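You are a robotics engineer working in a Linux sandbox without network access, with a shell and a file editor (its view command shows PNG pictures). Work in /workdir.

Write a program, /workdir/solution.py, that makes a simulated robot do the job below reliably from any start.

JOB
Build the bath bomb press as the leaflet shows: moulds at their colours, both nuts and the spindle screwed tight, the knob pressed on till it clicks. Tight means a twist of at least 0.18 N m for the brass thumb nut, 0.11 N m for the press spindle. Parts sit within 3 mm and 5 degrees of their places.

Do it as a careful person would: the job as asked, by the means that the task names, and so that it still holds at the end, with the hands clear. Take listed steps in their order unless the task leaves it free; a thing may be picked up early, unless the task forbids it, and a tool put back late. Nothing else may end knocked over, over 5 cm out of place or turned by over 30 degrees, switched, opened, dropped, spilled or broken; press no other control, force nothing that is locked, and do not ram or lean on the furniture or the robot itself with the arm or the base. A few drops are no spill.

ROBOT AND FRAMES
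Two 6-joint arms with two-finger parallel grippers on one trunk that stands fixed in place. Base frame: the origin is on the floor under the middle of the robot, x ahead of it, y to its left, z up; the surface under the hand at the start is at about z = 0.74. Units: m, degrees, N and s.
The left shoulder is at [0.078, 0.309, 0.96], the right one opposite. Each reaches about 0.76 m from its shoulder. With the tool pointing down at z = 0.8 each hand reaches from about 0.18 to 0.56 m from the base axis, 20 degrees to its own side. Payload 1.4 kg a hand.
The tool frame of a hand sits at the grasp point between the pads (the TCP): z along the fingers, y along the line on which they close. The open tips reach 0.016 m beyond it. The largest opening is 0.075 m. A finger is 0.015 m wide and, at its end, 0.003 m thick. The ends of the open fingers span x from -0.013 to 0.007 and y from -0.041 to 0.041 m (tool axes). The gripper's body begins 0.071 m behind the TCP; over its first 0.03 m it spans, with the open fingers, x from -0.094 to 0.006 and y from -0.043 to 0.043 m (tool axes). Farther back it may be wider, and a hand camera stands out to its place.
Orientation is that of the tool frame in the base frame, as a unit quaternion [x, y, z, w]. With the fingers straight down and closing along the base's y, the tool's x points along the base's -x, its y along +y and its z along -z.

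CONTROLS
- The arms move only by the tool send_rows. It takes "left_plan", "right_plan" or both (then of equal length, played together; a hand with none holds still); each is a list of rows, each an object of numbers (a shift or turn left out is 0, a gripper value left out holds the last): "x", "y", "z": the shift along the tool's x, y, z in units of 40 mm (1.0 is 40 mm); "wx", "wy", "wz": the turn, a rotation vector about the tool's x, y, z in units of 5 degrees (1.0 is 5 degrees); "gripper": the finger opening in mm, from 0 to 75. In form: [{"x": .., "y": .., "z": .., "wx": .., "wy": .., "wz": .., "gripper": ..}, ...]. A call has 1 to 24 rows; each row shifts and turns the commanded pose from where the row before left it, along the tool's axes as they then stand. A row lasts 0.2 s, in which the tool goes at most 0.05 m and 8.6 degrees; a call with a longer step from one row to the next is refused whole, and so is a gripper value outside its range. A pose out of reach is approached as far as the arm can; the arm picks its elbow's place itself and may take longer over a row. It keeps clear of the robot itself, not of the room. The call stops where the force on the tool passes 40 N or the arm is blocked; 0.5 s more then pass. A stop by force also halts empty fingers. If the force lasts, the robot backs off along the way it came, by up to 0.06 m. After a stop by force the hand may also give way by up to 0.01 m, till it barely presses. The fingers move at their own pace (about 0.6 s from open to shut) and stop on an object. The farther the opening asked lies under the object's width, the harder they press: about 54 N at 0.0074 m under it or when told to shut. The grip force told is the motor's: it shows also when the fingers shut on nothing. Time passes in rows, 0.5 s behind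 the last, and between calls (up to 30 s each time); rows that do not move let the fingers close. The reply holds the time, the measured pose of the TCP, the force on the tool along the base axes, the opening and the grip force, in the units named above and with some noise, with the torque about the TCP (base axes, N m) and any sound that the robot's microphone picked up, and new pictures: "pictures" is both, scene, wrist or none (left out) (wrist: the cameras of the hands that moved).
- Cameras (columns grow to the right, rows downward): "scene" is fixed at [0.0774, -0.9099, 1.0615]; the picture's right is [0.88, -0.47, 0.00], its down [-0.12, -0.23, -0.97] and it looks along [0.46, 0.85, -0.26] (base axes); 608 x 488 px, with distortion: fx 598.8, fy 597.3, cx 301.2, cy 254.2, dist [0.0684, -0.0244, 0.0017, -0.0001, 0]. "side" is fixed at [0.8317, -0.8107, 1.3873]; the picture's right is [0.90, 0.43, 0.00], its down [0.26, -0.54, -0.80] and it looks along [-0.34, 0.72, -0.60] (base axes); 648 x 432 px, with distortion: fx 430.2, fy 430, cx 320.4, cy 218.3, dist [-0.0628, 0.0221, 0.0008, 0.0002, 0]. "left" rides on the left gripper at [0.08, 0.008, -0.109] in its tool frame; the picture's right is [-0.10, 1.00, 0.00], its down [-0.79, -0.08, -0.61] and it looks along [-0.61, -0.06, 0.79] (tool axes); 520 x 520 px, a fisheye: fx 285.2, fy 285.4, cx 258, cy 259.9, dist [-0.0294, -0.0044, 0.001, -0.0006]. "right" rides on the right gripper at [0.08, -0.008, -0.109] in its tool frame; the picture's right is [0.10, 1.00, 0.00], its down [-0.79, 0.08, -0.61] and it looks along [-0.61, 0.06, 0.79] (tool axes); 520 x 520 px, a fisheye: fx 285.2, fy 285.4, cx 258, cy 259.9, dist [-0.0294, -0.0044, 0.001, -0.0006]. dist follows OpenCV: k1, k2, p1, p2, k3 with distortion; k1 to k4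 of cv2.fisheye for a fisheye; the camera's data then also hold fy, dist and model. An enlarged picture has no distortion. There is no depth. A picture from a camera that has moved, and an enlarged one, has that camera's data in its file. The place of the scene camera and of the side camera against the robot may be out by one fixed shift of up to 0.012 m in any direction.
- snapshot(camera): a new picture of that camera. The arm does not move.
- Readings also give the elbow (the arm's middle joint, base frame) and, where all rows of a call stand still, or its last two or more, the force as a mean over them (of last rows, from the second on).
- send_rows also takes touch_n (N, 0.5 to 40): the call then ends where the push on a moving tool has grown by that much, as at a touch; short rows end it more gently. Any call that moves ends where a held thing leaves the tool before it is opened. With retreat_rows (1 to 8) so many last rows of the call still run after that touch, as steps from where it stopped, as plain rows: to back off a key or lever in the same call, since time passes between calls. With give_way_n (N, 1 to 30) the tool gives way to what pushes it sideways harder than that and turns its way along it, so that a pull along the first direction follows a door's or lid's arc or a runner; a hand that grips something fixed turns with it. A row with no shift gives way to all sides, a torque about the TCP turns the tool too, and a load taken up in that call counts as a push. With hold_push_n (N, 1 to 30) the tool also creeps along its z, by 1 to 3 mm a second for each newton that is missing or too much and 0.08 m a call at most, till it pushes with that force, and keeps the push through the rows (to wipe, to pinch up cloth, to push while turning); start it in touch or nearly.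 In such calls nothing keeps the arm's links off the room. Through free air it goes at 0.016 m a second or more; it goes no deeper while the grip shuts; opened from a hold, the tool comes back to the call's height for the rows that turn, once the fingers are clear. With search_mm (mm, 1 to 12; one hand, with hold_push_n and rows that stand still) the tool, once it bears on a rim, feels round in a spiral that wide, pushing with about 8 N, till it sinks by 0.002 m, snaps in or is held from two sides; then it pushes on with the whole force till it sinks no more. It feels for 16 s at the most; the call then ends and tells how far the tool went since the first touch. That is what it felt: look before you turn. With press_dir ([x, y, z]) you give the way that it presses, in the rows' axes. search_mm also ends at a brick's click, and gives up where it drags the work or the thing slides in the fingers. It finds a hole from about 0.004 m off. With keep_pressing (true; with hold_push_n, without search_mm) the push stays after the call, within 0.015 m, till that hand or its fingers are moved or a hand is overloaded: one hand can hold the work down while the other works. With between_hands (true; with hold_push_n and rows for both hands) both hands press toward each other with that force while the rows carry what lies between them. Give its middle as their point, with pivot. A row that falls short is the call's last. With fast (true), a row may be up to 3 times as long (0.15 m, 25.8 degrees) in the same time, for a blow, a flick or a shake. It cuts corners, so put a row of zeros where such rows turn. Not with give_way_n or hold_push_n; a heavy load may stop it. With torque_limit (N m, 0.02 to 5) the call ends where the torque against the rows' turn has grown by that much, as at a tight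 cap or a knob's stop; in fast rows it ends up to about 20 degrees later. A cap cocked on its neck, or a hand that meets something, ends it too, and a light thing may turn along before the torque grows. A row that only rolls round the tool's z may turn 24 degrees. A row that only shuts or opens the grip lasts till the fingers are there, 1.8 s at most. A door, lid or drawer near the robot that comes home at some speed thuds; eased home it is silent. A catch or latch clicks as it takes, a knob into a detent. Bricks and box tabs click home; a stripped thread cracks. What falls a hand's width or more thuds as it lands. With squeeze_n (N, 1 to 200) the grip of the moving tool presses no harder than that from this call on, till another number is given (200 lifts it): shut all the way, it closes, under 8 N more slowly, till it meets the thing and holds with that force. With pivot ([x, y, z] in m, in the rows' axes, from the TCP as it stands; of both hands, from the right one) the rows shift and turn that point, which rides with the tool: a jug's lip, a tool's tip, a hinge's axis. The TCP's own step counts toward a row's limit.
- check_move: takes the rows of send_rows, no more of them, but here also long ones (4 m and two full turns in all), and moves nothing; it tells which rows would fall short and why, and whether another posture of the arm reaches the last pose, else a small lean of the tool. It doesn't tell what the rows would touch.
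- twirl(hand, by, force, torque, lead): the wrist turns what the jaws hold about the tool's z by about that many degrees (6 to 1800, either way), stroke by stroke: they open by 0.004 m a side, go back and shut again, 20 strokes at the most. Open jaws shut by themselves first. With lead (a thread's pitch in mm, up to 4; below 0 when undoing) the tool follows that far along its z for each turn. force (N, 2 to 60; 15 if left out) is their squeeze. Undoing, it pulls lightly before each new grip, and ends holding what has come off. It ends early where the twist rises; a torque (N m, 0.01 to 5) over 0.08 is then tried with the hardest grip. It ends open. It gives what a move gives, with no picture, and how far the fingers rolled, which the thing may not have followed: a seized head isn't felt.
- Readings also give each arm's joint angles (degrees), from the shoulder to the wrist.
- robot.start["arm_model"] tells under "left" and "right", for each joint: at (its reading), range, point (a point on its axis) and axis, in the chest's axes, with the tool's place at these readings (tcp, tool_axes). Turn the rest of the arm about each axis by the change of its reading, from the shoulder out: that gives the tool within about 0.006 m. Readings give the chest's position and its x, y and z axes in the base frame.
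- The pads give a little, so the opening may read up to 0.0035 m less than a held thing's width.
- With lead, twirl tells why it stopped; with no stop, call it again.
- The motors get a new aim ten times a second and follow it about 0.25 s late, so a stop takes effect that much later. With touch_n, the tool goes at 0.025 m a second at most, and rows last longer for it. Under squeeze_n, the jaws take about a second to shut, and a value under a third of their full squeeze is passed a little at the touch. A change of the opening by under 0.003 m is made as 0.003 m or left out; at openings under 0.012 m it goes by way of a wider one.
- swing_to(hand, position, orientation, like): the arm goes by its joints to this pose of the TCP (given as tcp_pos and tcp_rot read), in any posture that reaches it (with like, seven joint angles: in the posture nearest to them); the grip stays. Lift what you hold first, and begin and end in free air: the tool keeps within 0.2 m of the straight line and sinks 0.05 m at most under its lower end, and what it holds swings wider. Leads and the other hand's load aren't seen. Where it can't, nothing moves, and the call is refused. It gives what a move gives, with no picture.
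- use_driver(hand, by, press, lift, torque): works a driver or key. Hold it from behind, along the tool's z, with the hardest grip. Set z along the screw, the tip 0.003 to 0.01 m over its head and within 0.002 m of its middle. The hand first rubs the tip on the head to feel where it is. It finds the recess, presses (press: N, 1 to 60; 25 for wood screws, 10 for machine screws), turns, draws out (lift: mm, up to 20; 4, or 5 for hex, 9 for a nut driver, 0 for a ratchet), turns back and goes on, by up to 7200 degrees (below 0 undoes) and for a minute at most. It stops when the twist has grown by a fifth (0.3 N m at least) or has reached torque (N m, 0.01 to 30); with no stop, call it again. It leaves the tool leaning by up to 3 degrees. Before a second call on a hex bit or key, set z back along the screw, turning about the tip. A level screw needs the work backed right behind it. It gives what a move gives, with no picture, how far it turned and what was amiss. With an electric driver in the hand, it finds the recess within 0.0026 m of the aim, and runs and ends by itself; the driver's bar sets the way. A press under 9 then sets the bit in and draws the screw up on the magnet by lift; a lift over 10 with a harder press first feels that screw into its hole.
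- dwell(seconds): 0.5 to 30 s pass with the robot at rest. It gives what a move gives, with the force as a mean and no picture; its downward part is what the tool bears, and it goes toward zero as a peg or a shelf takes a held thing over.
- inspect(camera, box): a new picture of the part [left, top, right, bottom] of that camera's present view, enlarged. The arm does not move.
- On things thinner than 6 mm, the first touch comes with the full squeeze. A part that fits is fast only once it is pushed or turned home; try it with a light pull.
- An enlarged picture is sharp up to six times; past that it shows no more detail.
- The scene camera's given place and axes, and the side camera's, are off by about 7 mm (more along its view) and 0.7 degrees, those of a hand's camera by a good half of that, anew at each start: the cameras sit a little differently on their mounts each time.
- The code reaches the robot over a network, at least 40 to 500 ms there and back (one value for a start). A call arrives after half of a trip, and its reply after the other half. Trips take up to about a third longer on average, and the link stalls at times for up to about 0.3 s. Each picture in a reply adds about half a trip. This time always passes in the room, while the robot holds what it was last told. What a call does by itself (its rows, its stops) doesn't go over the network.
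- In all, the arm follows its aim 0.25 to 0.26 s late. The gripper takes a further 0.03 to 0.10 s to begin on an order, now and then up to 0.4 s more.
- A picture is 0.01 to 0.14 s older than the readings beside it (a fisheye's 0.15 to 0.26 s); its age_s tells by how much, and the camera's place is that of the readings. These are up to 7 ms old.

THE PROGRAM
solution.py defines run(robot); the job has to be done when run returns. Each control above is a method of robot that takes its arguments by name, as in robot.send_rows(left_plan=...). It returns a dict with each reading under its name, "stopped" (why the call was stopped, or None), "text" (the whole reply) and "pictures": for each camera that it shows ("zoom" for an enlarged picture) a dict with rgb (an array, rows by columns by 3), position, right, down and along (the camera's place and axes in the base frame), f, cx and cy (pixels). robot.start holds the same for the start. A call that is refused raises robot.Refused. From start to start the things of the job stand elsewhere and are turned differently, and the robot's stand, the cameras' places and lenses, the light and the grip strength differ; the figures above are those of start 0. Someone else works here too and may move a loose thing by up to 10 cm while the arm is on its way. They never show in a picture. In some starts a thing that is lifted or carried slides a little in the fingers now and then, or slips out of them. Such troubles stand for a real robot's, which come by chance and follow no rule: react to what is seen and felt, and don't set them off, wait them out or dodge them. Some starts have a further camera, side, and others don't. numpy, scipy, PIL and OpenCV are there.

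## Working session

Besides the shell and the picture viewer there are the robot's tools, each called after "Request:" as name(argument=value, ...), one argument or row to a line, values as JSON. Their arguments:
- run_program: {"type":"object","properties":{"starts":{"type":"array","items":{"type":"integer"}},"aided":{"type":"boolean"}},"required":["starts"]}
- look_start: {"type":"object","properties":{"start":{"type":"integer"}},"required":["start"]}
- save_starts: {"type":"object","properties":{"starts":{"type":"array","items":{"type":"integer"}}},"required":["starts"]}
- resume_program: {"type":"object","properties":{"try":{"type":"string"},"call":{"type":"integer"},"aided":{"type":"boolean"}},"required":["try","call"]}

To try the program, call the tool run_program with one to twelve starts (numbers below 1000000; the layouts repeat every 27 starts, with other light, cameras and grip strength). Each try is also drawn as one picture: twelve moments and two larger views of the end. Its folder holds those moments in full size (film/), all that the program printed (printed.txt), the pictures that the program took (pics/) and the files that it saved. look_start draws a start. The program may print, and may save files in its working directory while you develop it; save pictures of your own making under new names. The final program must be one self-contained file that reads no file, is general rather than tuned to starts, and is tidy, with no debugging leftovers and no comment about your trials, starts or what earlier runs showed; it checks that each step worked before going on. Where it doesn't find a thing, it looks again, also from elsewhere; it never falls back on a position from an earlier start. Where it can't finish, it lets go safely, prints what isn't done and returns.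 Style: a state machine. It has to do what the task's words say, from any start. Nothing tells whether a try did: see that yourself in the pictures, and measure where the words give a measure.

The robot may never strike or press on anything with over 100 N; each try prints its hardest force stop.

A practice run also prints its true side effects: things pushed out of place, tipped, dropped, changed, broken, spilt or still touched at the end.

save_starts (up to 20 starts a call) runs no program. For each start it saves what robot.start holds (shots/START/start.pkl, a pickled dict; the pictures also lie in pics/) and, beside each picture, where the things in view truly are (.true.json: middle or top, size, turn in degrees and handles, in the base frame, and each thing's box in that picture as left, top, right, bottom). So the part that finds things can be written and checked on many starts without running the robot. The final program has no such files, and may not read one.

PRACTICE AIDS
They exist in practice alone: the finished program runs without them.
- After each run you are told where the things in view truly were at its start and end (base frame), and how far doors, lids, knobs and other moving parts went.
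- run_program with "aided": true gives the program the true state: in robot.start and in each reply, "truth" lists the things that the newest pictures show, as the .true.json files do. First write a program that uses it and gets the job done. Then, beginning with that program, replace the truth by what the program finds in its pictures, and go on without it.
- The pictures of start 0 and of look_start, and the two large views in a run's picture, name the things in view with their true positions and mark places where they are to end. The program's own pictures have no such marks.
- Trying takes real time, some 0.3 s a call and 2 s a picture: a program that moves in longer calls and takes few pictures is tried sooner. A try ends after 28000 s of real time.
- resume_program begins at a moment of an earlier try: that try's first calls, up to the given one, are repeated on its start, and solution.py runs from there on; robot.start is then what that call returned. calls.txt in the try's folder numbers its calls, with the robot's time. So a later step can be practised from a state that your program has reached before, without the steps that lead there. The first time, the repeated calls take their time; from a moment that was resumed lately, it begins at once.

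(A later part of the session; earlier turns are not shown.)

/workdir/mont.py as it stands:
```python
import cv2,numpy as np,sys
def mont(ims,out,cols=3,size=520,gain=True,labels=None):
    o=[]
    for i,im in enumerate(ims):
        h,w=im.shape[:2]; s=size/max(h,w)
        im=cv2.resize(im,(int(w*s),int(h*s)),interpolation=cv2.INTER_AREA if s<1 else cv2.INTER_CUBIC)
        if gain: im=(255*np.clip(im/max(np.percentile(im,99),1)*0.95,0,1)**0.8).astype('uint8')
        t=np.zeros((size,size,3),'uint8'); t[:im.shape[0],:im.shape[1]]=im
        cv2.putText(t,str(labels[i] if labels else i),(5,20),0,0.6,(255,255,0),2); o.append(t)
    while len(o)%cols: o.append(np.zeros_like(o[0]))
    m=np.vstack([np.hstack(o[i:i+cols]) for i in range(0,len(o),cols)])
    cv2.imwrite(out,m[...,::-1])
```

Request:
run_program(
  starts=[27,28,29,32,33,36,41,43,46,49,51,52],
)

```text
start 27: the program ran to its end; ended at 30 s after 8 calls; force stops 0; side effects: none; picture: runs/009_start27/film.png
truly, at the start (base frame, m): press base middle [0.469, -0.068, 0.81], turned -90.0 degrees; pink lower mould middle [0.444, 0.207, 0.759], turned -95.0 degrees; mould sleeve middle [0.701, 0.364, 0.766], turned 21.0 degrees; pink upper mould middle [0.535, 0.283, 0.762], turned -95.0 degrees; yellow lower mould middle [0.459, 0.374, 0.759], turned -95.0 degrees; mould sleeve middle [0.619, 0.275, 0.77], turned -95.0 degrees; yellow upper mould middle [0.527, 0.199, 0.762], turned -95.0 degrees; teal lower mould middle [0.451, 0.29, 0.759], turned -95.0 degrees; mould sleeve middle [0.611, 0.192, 0.77], turned -95.0 degrees; teal upper mould middle [0.542, 0.367, 0.762], turned -95.0 degrees; wide press plate middle [0.59, -0.07, 0.761], turned -90.0 degrees; red head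 bar middle [0.657, -0.07, 0.763], turned -90.0 degrees; stop tube middle [0.56, -0.3, 0.775], turned -90.0 degrees; stop tube middle [0.454, -0.524, 0.771], turned 98.0 degrees; brass thumb nut middle [0.48, -0.295, 0.751], turned -90.0 degrees; brass thumb nut middle [0.509, -0.35, 0.751], turned -150.0 degrees
truly, at the end (base frame, m): press base middle [0.469, -0.068, 0.81], turned -90.0 degrees; pink lower mould middle [0.444, 0.207, 0.759], turned -95.0 degrees; mould sleeve middle [0.701, 0.364, 0.766], turned 21.0 degrees; pink upper mould middle [0.535, 0.283, 0.762], turned -95.0 degrees; yellow lower mould middle [0.459, 0.374, 0.759], turned -95.0 degrees; mould sleeve middle [0.619, 0.275, 0.77], turned -95.0 degrees; yellow upper mould middle [0.527, 0.199, 0.762], turned -95.0 degrees; teal lower mould middle [0.451, 0.29, 0.759], turned -95.0 degrees; mould sleeve middle [0.611, 0.192, 0.77], turned -95.0 degrees; teal upper mould middle [0.542, 0.367, 0.762], turned -95.0 degrees; wide press plate middle [0.59, -0.07, 0.761], turned -90.0 degrees; red head bar middle [0.657, -0.07, 0.763], turned -90.0 degrees; stop tube middle [0.56, -0.3, 0.775], turned -90.0 degrees; stop tube middle [0.454, -0.524, 0.771], turned 98.0 degrees; brass thumb nut middle [0.48, -0.295, 0.751], turned -90.0 degrees; brass thumb nut middle [0.509, -0.35, 0.751], turned -150.0 degrees

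start 28: the program ran to its end; ended at 28 s after 8 calls; force stops 0; side effects: none; picture: runs/009_start28/film.png
truly, at the start (base frame, m): press base middle [0.475, -0.128, 0.81], turned -96.0 degrees; pink lower mould middle [0.442, 0.117, 0.759], turned -89.0 degrees; mould sleeve middle [0.704, 0.197, 0.766], turned 93.0 degrees; pink upper mould middle [0.524, 0.203, 0.762], turned -89.0 degrees; yellow lower mould middle [0.438, 0.285, 0.759], turned -89.0 degrees; mould sleeve middle [0.608, 0.205, 0.77], turned -89.0 degrees; yellow upper mould middle [0.526, 0.119, 0.762], turned -89.0 degrees; teal lower mould middle [0.44, 0.201, 0.759], turned -89.0 degrees; mould sleeve middle [0.61, 0.121, 0.77], turned -89.0 degrees; teal upper mould middle [0.509, 0.356, 0.758], turned -11.0 degrees; wide press plate middle [0.59, -0.12, 0.761], turned -90.0 degrees; red head bar middle [0.696, -0.164, 0.755], turned -90.0 degrees; stop tube middle [0.56, -0.35, 0.775], turned -90.0 degrees; stop tube middle [0.618, -0.425, 0.771], turned -163.0 degrees; brass thumb nut middle [0.48, -0.345, 0.751], turned -90.0 degrees; brass thumb nut middle [0.48, -0.405, 0.751], turned -90.0 degrees
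truly, at the end (base frame, m): press base middle [0.475, -0.128, 0.81], turned -96.0 degrees; pink lower mould middle [0.442, 0.117, 0.759], turned -89.0 degrees; mould sleeve middle [0.704, 0.197, 0.766], turned 93.0 degrees; pink upper mould middle [0.524, 0.203, 0.762], turned -89.0 degrees; yellow lower mould middle [0.438, 0.285, 0.759], turned -89.0 degrees; mould sleeve middle [0.608, 0.205, 0.77], turned -89.0 degrees; yellow upper mould middle [0.526, 0.119, 0.762], turned -89.0 degrees; teal lower mould middle [0.44, 0.201, 0.759], turned -89.0 degrees; mould sleeve middle [0.61, 0.121, 0.77], turned -89.0 degrees; teal upper mould middle [0.509, 0.356, 0.758], turned -11.0 degrees; wide press plate middle [0.59, -0.12, 0.761], turned -90.0 degrees; red head bar middle [0.696, -0.164, 0.755], turned -90.0 degrees; stop tube middle [0.56, -0.35, 0.775], turned -90.0 degrees; stop tube middle [0.618, -0.425, 0.771], turned -163.0 degrees; brass thumb nut middle [0.48, -0.345, 0.751], turned -90.0 degrees; brass thumb nut middle [0.48, -0.405, 0.751], turned -90.0 degrees

start 29: the program ran to its end; ended at 26 s after 8 calls; force stops 0; side effects: none; picture: runs/009_start29/film.png
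truly, at the start (base frame, m): press base middle [0.49, -0.07, 0.81], turned -90.0 degrees; pink lower mould middle [0.461, 0.166, 0.759], turned -90.0 degrees; mould sleeve middle [0.698, 0.4, 0.766], turned -130.0 degrees; pink upper mould middle [0.545, 0.25, 0.762], turned -90.0 degrees; yellow lower mould middle [0.461, 0.334, 0.759], turned -90.0 degrees; mould sleeve middle [0.629, 0.25, 0.77], turned -90.0 degrees; yellow upper mould middle [0.545, 0.166, 0.762], turned -90.0 degrees; teal lower mould middle [0.461, 0.25, 0.759], turned -90.0 degrees; mould sleeve middle [0.629, 0.166, 0.77], turned -90.0 degrees; teal upper mould middle [0.545, 0.334, 0.762], turned -90.0 degrees; wide press plate middle [0.59, -0.07, 0.761], turned -90.0 degrees; red head bar middle [0.668, -0.147, 0.762], turned -86.0 degrees; stop tube middle [0.56, -0.3, 0.775], turned -90.0 degrees; stop tube middle [0.557, -0.492, 0.771], turned 79.0 degrees; brass thumb nut middle [0.48, -0.295, 0.751], turned -90.0 degrees; brass thumb nut middle [0.458, -0.383, 0.751], turned 104.0 degrees
truly, at the end (base frame, m): press base middle [0.49, -0.07, 0.81], turned -90.0 degrees; pink lower mould middle [0.461, 0.166, 0.759], turned -90.0 degrees; mould sleeve middle [0.698, 0.4, 0.766], turned -130.0 degrees; pink upper mould middle [0.545, 0.25, 0.762], turned -90.0 degrees; yellow lower mould middle [0.461, 0.334, 0.759], turned -90.0 degrees; mould sleeve middle [0.629, 0.25, 0.77], turned -90.0 degrees; yellow upper mould middle [0.545, 0.166, 0.762], turned -90.0 degrees; teal lower mould middle [0.461, 0.25, 0.759], turned -90.0 degrees; mould sleeve middle [0.629, 0.166, 0.77], turned -90.0 degrees; teal upper mould middle [0.545, 0.334, 0.762], turned -90.0 degrees; wide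 press plate middle [0.59, -0.07, 0.761], turned -90.0 degrees; red head bar middle [0.668, -0.147, 0.762], turned -86.0 degrees; stop tube middle [0.56, -0.3, 0.775], turned -90.0 degrees; stop tube middle [0.557, -0.492, 0.771], turned 79.0 degrees; brass thumb nut middle [0.48, -0.295, 0.751], turned -90.0 degrees; brass thumb nut middle [0.458, -0.383, 0.751], turned 104.0 degrees

start 32: the program ran to its end; ended at 29 s after 8 calls; force stops 0; side effects: none; picture: runs/009_start32/film.png
truly, at the start (base frame, m): press base middle [0.481, -0.161, 0.81], turned -92.0 degrees; pink lower mould middle [0.461, 0.066, 0.759], turned -90.0 degrees; mould sleeve middle [0.629, 0.234, 0.77], turned -90.0 degrees; pink upper mould middle [0.545, 0.15, 0.762], turned -90.0 degrees; yellow lower mould middle [0.461, 0.234, 0.759], turned -90.0 degrees; mould sleeve middle [0.629, 0.15, 0.77], turned -90.0 degrees; yellow upper mould middle [0.545, 0.066, 0.762], turned -90.0 degrees; teal lower mould middle [0.461, 0.15, 0.759], turned -90.0 degrees; mould sleeve middle [0.629, 0.066, 0.77], turned -90.0 degrees; teal upper mould middle [0.532, 0.316, 0.758], turned 152.0 degrees; wide press plate middle [0.59, -0.17, 0.761], turned -90.0 degrees; red head bar middle [0.657, -0.17, 0.763], turned -90.0 degrees; stop tube middle [0.56, -0.4, 0.775], turned -90.0 degrees; stop tube middle [0.479, -0.609, 0.771], turned 85.0 degrees; brass thumb nut middle [0.48, -0.395, 0.751], turned -90.0 degrees; brass thumb nut middle [0.517, -0.443, 0.751], turned -59.0 degrees
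truly, at the end (base frame, m): press base middle [0.481, -0.161, 0.81], turned -92.0 degrees; pink lower mould middle [0.461, 0.066, 0.759], turned -90.0 degrees; mould sleeve middle [0.629, 0.234, 0.77], turned -90.0 degrees; pink upper mould middle [0.545, 0.15, 0.762], turned -90.0 degrees; yellow lower mould middle [0.461, 0.234, 0.759], turned -90.0 degrees; mould sleeve middle [0.629, 0.15, 0.77], turned -90.0 degrees; yellow upper mould middle [0.545, 0.066, 0.762], turned -90.0 degrees; teal lower mould middle [0.461, 0.15, 0.759], turned -90.0 degrees; mould sleeve middle [0.629, 0.066, 0.77], turned -90.0 degrees; teal upper mould middle [0.532, 0.316, 0.758], turned 152.0 degrees; wide press plate middle [0.59, -0.17, 0.761], turned -90.0 degrees; red head bar middle [0.657, -0.17, 0.763], turned -90.0 degrees; stop tube middle [0.56, -0.4, 0.775], turned -90.0 degrees; stop tube middle [0.479, -0.609, 0.771], turned 85.0 degrees; brass thumb nut middle [0.48, -0.395, 0.751], turned -90.0 degrees; brass thumb nut middle [0.517, -0.443, 0.751], turned -59.0 degrees

start 33: the program ran to its end; ended at 27 s after 8 calls; force stops 0; side effects: none; picture: runs/009_start33/film.png
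truly, at the start (base frame, m): press base middle [0.472, -0.031, 0.81], turned -88.0 degrees; pink lower mould middle [0.461, 0.216, 0.759], turned -90.0 degrees; mould sleeve middle [0.709, 0.451, 0.766], turned -165.0 degrees; pink upper mould middle [0.545, 0.3, 0.762], turned -90.0 degrees; yellow lower mould middle [0.461, 0.384, 0.759], turned -90.0 degrees; mould sleeve middle [0.629, 0.3, 0.77], turned -90.0 degrees; yellow upper mould middle [0.545, 0.216, 0.762], turned -90.0 degrees; teal lower mould middle [0.461, 0.3, 0.759], turned -90.0 degrees; mould sleeve middle [0.629, 0.216, 0.77], turned -90.0 degrees; teal upper mould middle [0.545, 0.384, 0.762], turned -90.0 degrees; wide press plate middle [0.59, -0.02, 0.761], turned -90.0 degrees; red head bar middle [0.657, -0.02, 0.763], turned -90.0 degrees; stop tube middle [0.56, -0.25, 0.775], turned -90.0 degrees; stop tube middle [0.52, -0.458, 0.771], turned 92.0 degrees; brass thumb nut middle [0.48, -0.245, 0.751], turned -90.0 degrees; brass thumb nut middle [0.48, -0.305, 0.751], turned -90.0 degrees
truly, at the end (base frame, m): press base middle [0.472, -0.031, 0.81], turned -88.0 degrees; pink lower mould middle [0.461, 0.216, 0.759], turned -90.0 degrees; mould sleeve middle [0.709, 0.451, 0.766], turned -165.0 degrees; pink upper mould middle [0.545, 0.3, 0.762], turned -90.0 degrees; yellow lower mould middle [0.461, 0.384, 0.759], turned -90.0 degrees; mould sleeve middle [0.629, 0.3, 0.77], turned -90.0 degrees; yellow upper mould middle [0.545, 0.216, 0.762], turned -90.0 degrees; teal lower mould middle [0.461, 0.3, 0.759], turned -90.0 degrees; mould sleeve middle [0.629, 0.216, 0.77], turned -90.0 degrees; teal upper mould middle [0.545, 0.384, 0.762], turned -90.0 degrees; wide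 press plate middle [0.59, -0.02, 0.761], turned -90.0 degrees; red head bar middle [0.657, -0.02, 0.763], turned -90.0 degrees; stop tube middle [0.56, -0.25, 0.775], turned -90.0 degrees; stop tube middle [0.52, -0.458, 0.771], turned 92.0 degrees; brass thumb nut middle [0.48, -0.245, 0.751], turned -90.0 degrees; brass thumb nut middle [0.48, -0.305, 0.751], turned -90.0 degrees

start 36: the program ran to its end; ended at 28 s after 8 calls; force stops 0; side effects: none; picture: runs/009_start36/film.png
truly, at the start (base frame, m): press base middle [0.49, -0.058, 0.81], turned -89.0 degrees; pink lower mould middle [0.463, 0.174, 0.759], turned -87.0 degrees; mould sleeve middle [0.621, 0.351, 0.77], turned -87.0 degrees; pink upper mould middle [0.542, 0.262, 0.762], turned -87.0 degrees; yellow lower mould middle [0.453, 0.341, 0.759], turned -87.0 degrees; mould sleeve middle [0.631, 0.276, 0.77], turned 84.0 degrees; yellow upper mould middle [0.547, 0.179, 0.762], turned -87.0 degrees; teal lower mould middle [0.458, 0.257, 0.759], turned -87.0 degrees; mould sleeve middle [0.638, 0.195, 0.77], turned 74.0 degrees; teal upper mould middle [0.537, 0.346, 0.762], turned -87.0 degrees; wide press plate middle [0.59, -0.07, 0.761], turned -90.0 degrees; red head bar middle [0.657, -0.07, 0.763], turned -90.0 degrees; stop tube middle [0.56, -0.3, 0.775], turned -90.0 degrees; stop tube middle [0.597, -0.359, 0.761], turned 138.0 degrees; brass thumb nut middle [0.48, -0.295, 0.751], turned -90.0 degrees; brass thumb nut middle [0.453, -0.409, 0.751], turned -2.0 degrees
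truly, at the end (base frame, m): press base middle [0.49, -0.058, 0.81], turned -89.0 degrees; pink lower mould middle [0.463, 0.174, 0.759], turned -87.0 degrees; mould sleeve middle [0.621, 0.351, 0.77], turned -87.0 degrees; pink upper mould middle [0.542, 0.262, 0.762], turned -87.0 degrees; yellow lower mould middle [0.453, 0.341, 0.759], turned -87.0 degrees; mould sleeve middle [0.631, 0.276, 0.77], turned 84.0 degrees; yellow upper mould middle [0.547, 0.179, 0.762], turned -87.0 degrees; teal lower mould middle [0.458, 0.257, 0.759], turned -87.0 degrees; mould sleeve middle [0.638, 0.195, 0.77], turned 74.0 degrees; teal upper mould middle [0.537, 0.346, 0.762], turned -87.0 degrees; wide press plate middle [0.59, -0.07, 0.761], turned -90.0 degrees; red head bar middle [0.657, -0.07, 0.763], turned -90.0 degrees; stop tube middle [0.56, -0.3, 0.775], turned -90.0 degrees; stop tube middle [0.597, -0.359, 0.761], turned 138.0 degrees; brass thumb nut middle [0.48, -0.295, 0.751], turned -90.0 degrees; brass thumb nut middle [0.453, -0.409, 0.751], turned -2.0 degrees

start 41: the program ran to its end; ended at 24 s after 8 calls; force stops 0; side effects: none; picture: runs/009_start41/film.png
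truly, at the start (base frame, m): press base middle [0.469, -0.065, 0.81], turned -94.0 degrees; pink lower mould middle [0.461, 0.166, 0.759], turned -90.0 degrees; mould sleeve middle [0.627, 0.417, 0.766], turned 120.0 degrees; pink upper mould middle [0.545, 0.25, 0.762], turned -90.0 degrees; yellow lower mould middle [0.461, 0.334, 0.759], turned -90.0 degrees; mould sleeve middle [0.644, 0.272, 0.77], turned -21.0 degrees; yellow upper mould middle [0.545, 0.166, 0.762], turned -90.0 degrees; teal lower mould middle [0.461, 0.25, 0.759], turned -90.0 degrees; mould sleeve middle [0.629, 0.166, 0.77], turned -90.0 degrees; teal upper mould middle [0.545, 0.334, 0.762], turned -90.0 degrees; wide press plate middle [0.59, -0.07, 0.761], turned -90.0 degrees; red head bar middle [0.657, -0.07, 0.763], turned -90.0 degrees; stop tube middle [0.56, -0.3, 0.775], turned -90.0 degrees; stop tube middle [0.609, -0.511, 0.771], turned -68.0 degrees; brass thumb nut middle [0.48, -0.295, 0.751], turned -90.0 degrees; brass thumb nut middle [0.451, -0.356, 0.752], turned 179.0 degrees
truly, at the end (base frame, m): press base middle [0.469, -0.065, 0.81], turned -94.0 degrees; pink lower mould middle [0.461, 0.166, 0.759], turned -90.0 degrees; mould sleeve middle [0.627, 0.417, 0.766], turned 120.0 degrees; pink upper mould middle [0.545, 0.25, 0.762], turned -90.0 degrees; yellow lower mould middle [0.461, 0.334, 0.759], turned -90.0 degrees; mould sleeve middle [0.644, 0.272, 0.77], turned -21.0 degrees; yellow upper mould middle [0.545, 0.166, 0.762], turned -90.0 degrees; teal lower mould middle [0.461, 0.25, 0.759], turned -90.0 degrees; mould sleeve middle [0.629, 0.166, 0.77], turned -90.0 degrees; teal upper mould middle [0.545, 0.334, 0.762], turned -90.0 degrees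; wide press plate middle [0.59, -0.07, 0.761], turned -90.0 degrees; red head bar middle [0.657, -0.07, 0.763], turned -90.0 degrees; stop tube middle [0.56, -0.3, 0.775], turned -90.0 degrees; stop tube middle [0.609, -0.511, 0.771], turned -68.0 degrees; brass thumb nut middle [0.48, -0.295, 0.751], turned -90.0 degrees; brass thumb nut middle [0.451, -0.356, 0.752], turned 179.0 degrees

start 43: the program ran to its end; ended at 24 s after 8 calls; force stops 0; side effects: none; picture: runs/009_start43/film.png
truly, at the start (base frame, m): press base middle [0.49, -0.07, 0.81], turned -90.0 degrees; pink lower mould middle [0.461, 0.166, 0.759], turned -90.0 degrees; mould sleeve middle [0.499, 0.418, 0.766], turned 36.0 degrees; pink upper mould middle [0.545, 0.25, 0.762], turned -90.0 degrees; yellow lower mould middle [0.461, 0.334, 0.759], turned -90.0 degrees; mould sleeve middle [0.629, 0.25, 0.77], turned -90.0 degrees; yellow upper mould middle [0.545, 0.166, 0.762], turned -90.0 degrees; teal lower mould middle [0.461, 0.25, 0.759], turned -90.0 degrees; mould sleeve middle [0.629, 0.166, 0.77], turned -90.0 degrees; teal upper mould middle [0.545, 0.334, 0.762], turned -90.0 degrees; wide press plate middle [0.59, -0.07, 0.761], turned -90.0 degrees; red head bar middle [0.646, -0.118, 0.763], turned 88.0 degrees; stop tube middle [0.56, -0.3, 0.775], turned -90.0 degrees; stop tube middle [0.562, -0.514, 0.771], turned 38.0 degrees; brass thumb nut middle [0.48, -0.295, 0.751], turned -90.0 degrees; brass thumb nut middle [0.48, -0.355, 0.751], turned -90.0 degrees
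truly, at the end (base frame, m): press base middle [0.49, -0.07, 0.81], turned -90.0 degrees; pink lower mould middle [0.461, 0.166, 0.759], turned -90.0 degrees; mould sleeve middle [0.499, 0.418, 0.766], turned 36.0 degrees; pink upper mould middle [0.545, 0.25, 0.762], turned -90.0 degrees; yellow lower mould middle [0.461, 0.334, 0.759], turned -90.0 degrees; mould sleeve middle [0.629, 0.25, 0.77], turned -90.0 degrees; yellow upper mould middle [0.545, 0.166, 0.762], turned -90.0 degrees; teal lower mould middle [0.461, 0.25, 0.759], turned -90.0 degrees; mould sleeve middle [0.629, 0.166, 0.77], turned -90.0 degrees; teal upper mould middle [0.545, 0.334, 0.762], turned -90.0 degrees; wide press plate middle [0.59, -0.07, 0.761], turned -90.0 degrees; red head bar middle [0.646, -0.118, 0.763], turned 88.0 degrees; stop tube middle [0.56, -0.3, 0.775], turned -90.0 degrees; stop tube middle [0.562, -0.514, 0.771], turned 38.0 degrees; brass thumb nut middle [0.48, -0.295, 0.751], turned -90.0 degrees; brass thumb nut middle [0.48, -0.355, 0.751], turned -90.0 degrees

start 46: the program ran to its end; ended at 32 s after 8 calls; force stops 0; side effects: none; picture: runs/009_start46/film.png
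truly, at the start (base frame, m): press base middle [0.468, -0.125, 0.81], turned -87.0 degrees; pink lower mould middle [0.463, 0.127, 0.759], turned -92.0 degrees; mould sleeve middle [0.636, 0.289, 0.77], turned -92.0 degrees; pink upper mould middle [0.549, 0.208, 0.762], turned -92.0 degrees; yellow lower mould middle [0.468, 0.295, 0.759], turned -92.0 degrees; mould sleeve middle [0.633, 0.205, 0.77], turned -92.0 degrees; yellow upper mould middle [0.547, 0.124, 0.762], turned -92.0 degrees; teal lower mould middle [0.465, 0.211, 0.759], turned -92.0 degrees; mould sleeve middle [0.63, 0.121, 0.77], turned -92.0 degrees; teal upper mould middle [0.616, 0.365, 0.758], turned 52.0 degrees; wide press plate middle [0.59, -0.12, 0.761], turned -90.0 degrees; red head bar middle [0.657, -0.12, 0.763], turned -90.0 degrees; stop tube middle [0.554, -0.378, 0.775], turned -92.0 degrees; stop tube middle [0.532, -0.483, 0.775], turned 98.0 degrees; brass thumb nut middle [0.474, -0.37, 0.751], turned -92.0 degrees; brass thumb nut middle [0.484, -0.432, 0.751], turned -138.0 degrees
truly, at the end (base frame, m): press base middle [0.468, -0.125, 0.81], turned -87.0 degrees; pink lower mould middle [0.463, 0.127, 0.759], turned -92.0 degrees; mould sleeve middle [0.636, 0.289, 0.77], turned -92.0 degrees; pink upper mould middle [0.549, 0.208, 0.762], turned -92.0 degrees; yellow lower mould middle [0.468, 0.295, 0.759], turned -92.0 degrees; mould sleeve middle [0.633, 0.205, 0.77], turned -92.0 degrees; yellow upper mould middle [0.547, 0.124, 0.762], turned -92.0 degrees; teal lower mould middle [0.465, 0.211, 0.759], turned -92.0 degrees; mould sleeve middle [0.63, 0.121, 0.77], turned -92.0 degrees; teal upper mould middle [0.616, 0.365, 0.758], turned 52.0 degrees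; wide press plate middle [0.59, -0.12, 0.761], turned -90.0 degrees; red head bar middle [0.657, -0.12, 0.763], turned -90.0 degrees; stop tube middle [0.554, -0.378, 0.775], turned -92.0 degrees; stop tube middle [0.532, -0.483, 0.775], turned 98.0 degrees; brass thumb nut middle [0.474, -0.37, 0.751], turned -92.0 degrees; brass thumb nut middle [0.484, -0.432, 0.751], turned -138.0 degrees

start 49: the program ran to its end; ended at 25 s after 8 calls; force stops 0; side effects: none; picture: runs/009_start49/film.png
truly, at the start (base frame, m): press base middle [0.49, -0.17, 0.81], turned -90.0 degrees; pink lower mould middle [0.461, 0.066, 0.759], turned -90.0 degrees; mould sleeve middle [0.707, 0.259, 0.766], turned -113.0 degrees; pink upper mould middle [0.545, 0.15, 0.762], turned -90.0 degrees; yellow lower mould middle [0.461, 0.234, 0.759], turned -90.0 degrees; mould sleeve middle [0.622, 0.193, 0.77], turned -96.0 degrees; yellow upper mould middle [0.545, 0.066, 0.762], turned -90.0 degrees; teal lower mould middle [0.461, 0.15, 0.759], turned -90.0 degrees; mould sleeve middle [0.629, 0.066, 0.77], turned -90.0 degrees; teal upper mould middle [0.515, 0.315, 0.758], turned 50.0 degrees; wide press plate middle [0.59, -0.17, 0.761], turned -90.0 degrees; red head bar middle [0.657, -0.17, 0.763], turned -90.0 degrees; stop tube middle [0.56, -0.4, 0.775], turned -90.0 degrees; stop tube middle [0.555, -0.496, 0.775], turned 95.0 degrees; brass thumb nut middle [0.48, -0.395, 0.751], turned -90.0 degrees; brass thumb nut middle [0.516, -0.449, 0.751], turned 99.0 degrees
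truly, at the end (base frame, m): press base middle [0.49, -0.17, 0.81], turned -90.0 degrees; pink lower mould middle [0.461, 0.066, 0.759], turned -90.0 degrees; mould sleeve middle [0.707, 0.259, 0.766], turned -113.0 degrees; pink upper mould middle [0.545, 0.15, 0.762], turned -90.0 degrees; yellow lower mould middle [0.461, 0.234, 0.759], turned -90.0 degrees; mould sleeve middle [0.622, 0.193, 0.77], turned -96.0 degrees; yellow upper mould middle [0.545, 0.066, 0.762], turned -90.0 degrees; teal lower mould middle [0.461, 0.15, 0.759], turned -90.0 degrees; mould sleeve middle [0.629, 0.066, 0.77], turned -90.0 degrees; teal upper mould middle [0.515, 0.315, 0.758], turned 50.0 degrees; wide press plate middle [0.59, -0.17, 0.761], turned -90.0 degrees; red head bar middle [0.657, -0.17, 0.763], turned -90.0 degrees; stop tube middle [0.56, -0.4, 0.775], turned -90.0 degrees; stop tube middle [0.555, -0.496, 0.775], turned 95.0 degrees; brass thumb nut middle [0.48, -0.395, 0.751], turned -90.0 degrees; brass thumb nut middle [0.516, -0.449, 0.751], turned 99.0 degrees

start 51: the program ran to its end; ended at 26 s after 8 calls; force stops 0; side effects: none; picture: runs/009_start51/film.png
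truly, at the start (base frame, m): press base middle [0.45, -0.067, 0.81], turned 83.0 degrees; pink lower mould middle [0.461, 0.166, 0.759], turned -90.0 degrees; mould sleeve middle [0.677, 0.413, 0.766], turned -178.0 degrees; pink upper mould middle [0.545, 0.25, 0.762], turned -90.0 degrees; yellow lower mould middle [0.461, 0.334, 0.759], turned -90.0 degrees; mould sleeve middle [0.644, 0.245, 0.77], turned 26.0 degrees; yellow upper mould middle [0.545, 0.166, 0.762], turned -90.0 degrees; teal lower mould middle [0.461, 0.25, 0.759], turned -90.0 degrees; mould sleeve middle [0.629, 0.166, 0.77], turned -90.0 degrees; teal upper mould middle [0.481, 0.412, 0.758], turned 131.0 degrees; wide press plate middle [0.59, -0.07, 0.761], turned -90.0 degrees; red head bar middle [0.663, -0.047, 0.763], turned 93.0 degrees; stop tube middle [0.56, -0.3, 0.775], turned -90.0 degrees; stop tube middle [0.589, -0.51, 0.771], turned 22.0 degrees; brass thumb nut middle [0.48, -0.295, 0.751], turned -90.0 degrees; brass thumb nut middle [0.48, -0.355, 0.751], turned -90.0 degrees
truly, at the end (base frame, m): press base middle [0.45, -0.067, 0.81], turned 83.0 degrees; pink lower mould middle [0.461, 0.166, 0.759], turned -90.0 degrees; mould sleeve middle [0.677, 0.413, 0.766], turned -178.0 degrees; pink upper mould middle [0.545, 0.25, 0.762], turned -90.0 degrees; yellow lower mould middle [0.461, 0.334, 0.759], turned -90.0 degrees; mould sleeve middle [0.644, 0.245, 0.77], turned 26.0 degrees; yellow upper mould middle [0.545, 0.166, 0.762], turned -90.0 degrees; teal lower mould middle [0.461, 0.25, 0.759], turned -90.0 degrees; mould sleeve middle [0.629, 0.166, 0.77], turned -90.0 degrees; teal upper mould middle [0.481, 0.412, 0.758], turned 131.0 degrees;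 wide press plate middle [0.59, -0.07, 0.761], turned -90.0 degrees; red head bar middle [0.663, -0.047, 0.763], turned 93.0 degrees; stop tube middle [0.56, -0.3, 0.775], turned -90.0 degrees; stop tube middle [0.589, -0.51, 0.771], turned 22.0 degrees; brass thumb nut middle [0.48, -0.295, 0.751], turned -90.0 degrees; brass thumb nut middle [0.48, -0.355, 0.751], turned -90.0 degrees

start 52: the program ran to its end; ended at 26 s after 8 calls; force stops 0; side effects: none; picture: runs/009_start52/film.png
truly, at the start (base frame, m): press base middle [0.446, -0.158, 0.81], turned -99.0 degrees; pink lower mould middle [0.449, 0.083, 0.759], turned -93.0 degrees; mould sleeve middle [0.71, 0.206, 0.766], turned 140.0 degrees; pink upper mould middle [0.537, 0.163, 0.762], turned -93.0 degrees; yellow lower mould middle [0.458, 0.251, 0.759], turned -93.0 degrees; mould sleeve middle [0.621, 0.159, 0.77], turned -93.0 degrees; yellow upper mould middle [0.533, 0.079, 0.762], turned -93.0 degrees; teal lower mould middle [0.453, 0.167, 0.759], turned -93.0 degrees; mould sleeve middle [0.617, 0.075, 0.77], turned -93.0 degrees; teal upper mould middle [0.542, 0.247, 0.762], turned -93.0 degrees; wide press plate middle [0.59, -0.17, 0.761], turned -90.0 degrees; red head bar middle [0.666, -0.195, 0.763], turned -86.0 degrees; stop tube middle [0.56, -0.4, 0.775], turned -90.0 degrees; stop tube middle [0.53, -0.443, 0.775], turned 23.0 degrees; brass thumb nut middle [0.48, -0.395, 0.751], turned -90.0 degrees; brass thumb nut middle [0.501, -0.51, 0.751], turned -138.0 degrees
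truly, at the end (base frame, m): press base middle [0.446, -0.158, 0.81], turned -99.0 degrees; pink lower mould middle [0.449, 0.083, 0.759], turned -93.0 degrees; mould sleeve middle [0.71, 0.206, 0.766], turned 140.0 degrees; pink upper mould middle [0.537, 0.163, 0.762], turned -93.0 degrees; yellow lower mould middle [0.458, 0.251, 0.759], turned -93.0 degrees; mould sleeve middle [0.621, 0.159, 0.77], turned -93.0 degrees; yellow upper mould middle [0.533, 0.079, 0.762], turned -93.0 degrees; teal lower mould middle [0.453, 0.167, 0.759], turned -93.0 degrees; mould sleeve middle [0.617, 0.075, 0.77], turned -93.0 degrees; teal upper mould middle [0.542, 0.247, 0.762], turned -93.0 degrees; wide press plate middle [0.59, -0.17, 0.761], turned -90.0 degrees; red head bar middle [0.666, -0.195, 0.763], turned -86.0 degrees; stop tube middle [0.56, -0.4, 0.775], turned -90.0 degrees; stop tube middle [0.53, -0.443, 0.775], turned 23.0 degrees; brass thumb nut middle [0.48, -0.395, 0.751], turned -90.0 degrees; brass thumb nut middle [0.501, -0.51, 0.751], turned -138.0 degrees
```

```bash
cd /workdir; ls -la --time-style=full-iso runs/009_start*/log.pkl | cut -c24-; ls -d --time-style=full-iso -l runs/009_start*/printed.txt | cut -c24- | head -3
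```

```text
t 13126117 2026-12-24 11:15:09.535989954 +0000 runs/009_start27/log.pkl
t 13125446 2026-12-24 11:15:41.371988524 +0000 runs/009_start28/log.pkl
t 13125358 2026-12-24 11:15:05.499990135 +0000 runs/009_start29/log.pkl
t 13126196 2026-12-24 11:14:38.602437451 +0000 runs/009_start32/log.pkl
t 13126177 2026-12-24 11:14:35.691991474 +0000 runs/009_start33/log.pkl
t 13126077 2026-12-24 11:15:39.067988628 +0000 runs/009_start36/log.pkl
t 13125255 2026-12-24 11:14:26.995991864 +0000 runs/009_start41/log.pkl
t 13125395 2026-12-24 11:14:29.083991770 +0000 runs/009_start43/log.pkl
t 13126124 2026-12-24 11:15:09.559989953 +0000 runs/009_start46/log.pkl
t 13125522 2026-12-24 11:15:35.843988772 +0000 runs/009_start49/log.pkl
t 13126070 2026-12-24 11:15:03.467990226 +0000 runs/009_start51/log.pkl
t 13126198 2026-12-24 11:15:38.671988645 +0000 runs/009_start52/log.pkl
t 0 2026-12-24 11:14:21.140608374 +0000 runs/009_start27/printed.txt
t 0 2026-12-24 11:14:56.483758300 +0000 runs/009_start28/printed.txt
t 0 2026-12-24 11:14:20.183992170 +0000 runs/009_start29/printed.txt
```

```bash
cd /workdir; cat > tools.py <<'E'
import pickle,glob,cv2,numpy as np
from mont import mont
def load(d):
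    f=open(glob.glob(f'/workdir/runs/{d}/log.pkl')[0],'rb'); L=[]
    while True:
        try: x=pickle.load(f)
        except Exception: break
        if isinstance(x,list): return [e[:3] for e in x]
        L.append(x)
    return L
def shots(L,cams=('left','right')):
    return [(i,c,r) for i,(n,k,r) in enumerate(L) if isinstance(r,dict) for c in r.get('pictures',{}) if c in cams]
E
python3 - <<'E'
from tools import *
L=load('009_start36'); S=[s for s in shots(L) if s[0]>0]
mont([r['pictures'][c]['rgb'] for i,c,r in S],'v/a.png',4,420,labels=[f'{i}{c}' for i,c,r in S])
E
```

```text
(no output)
```

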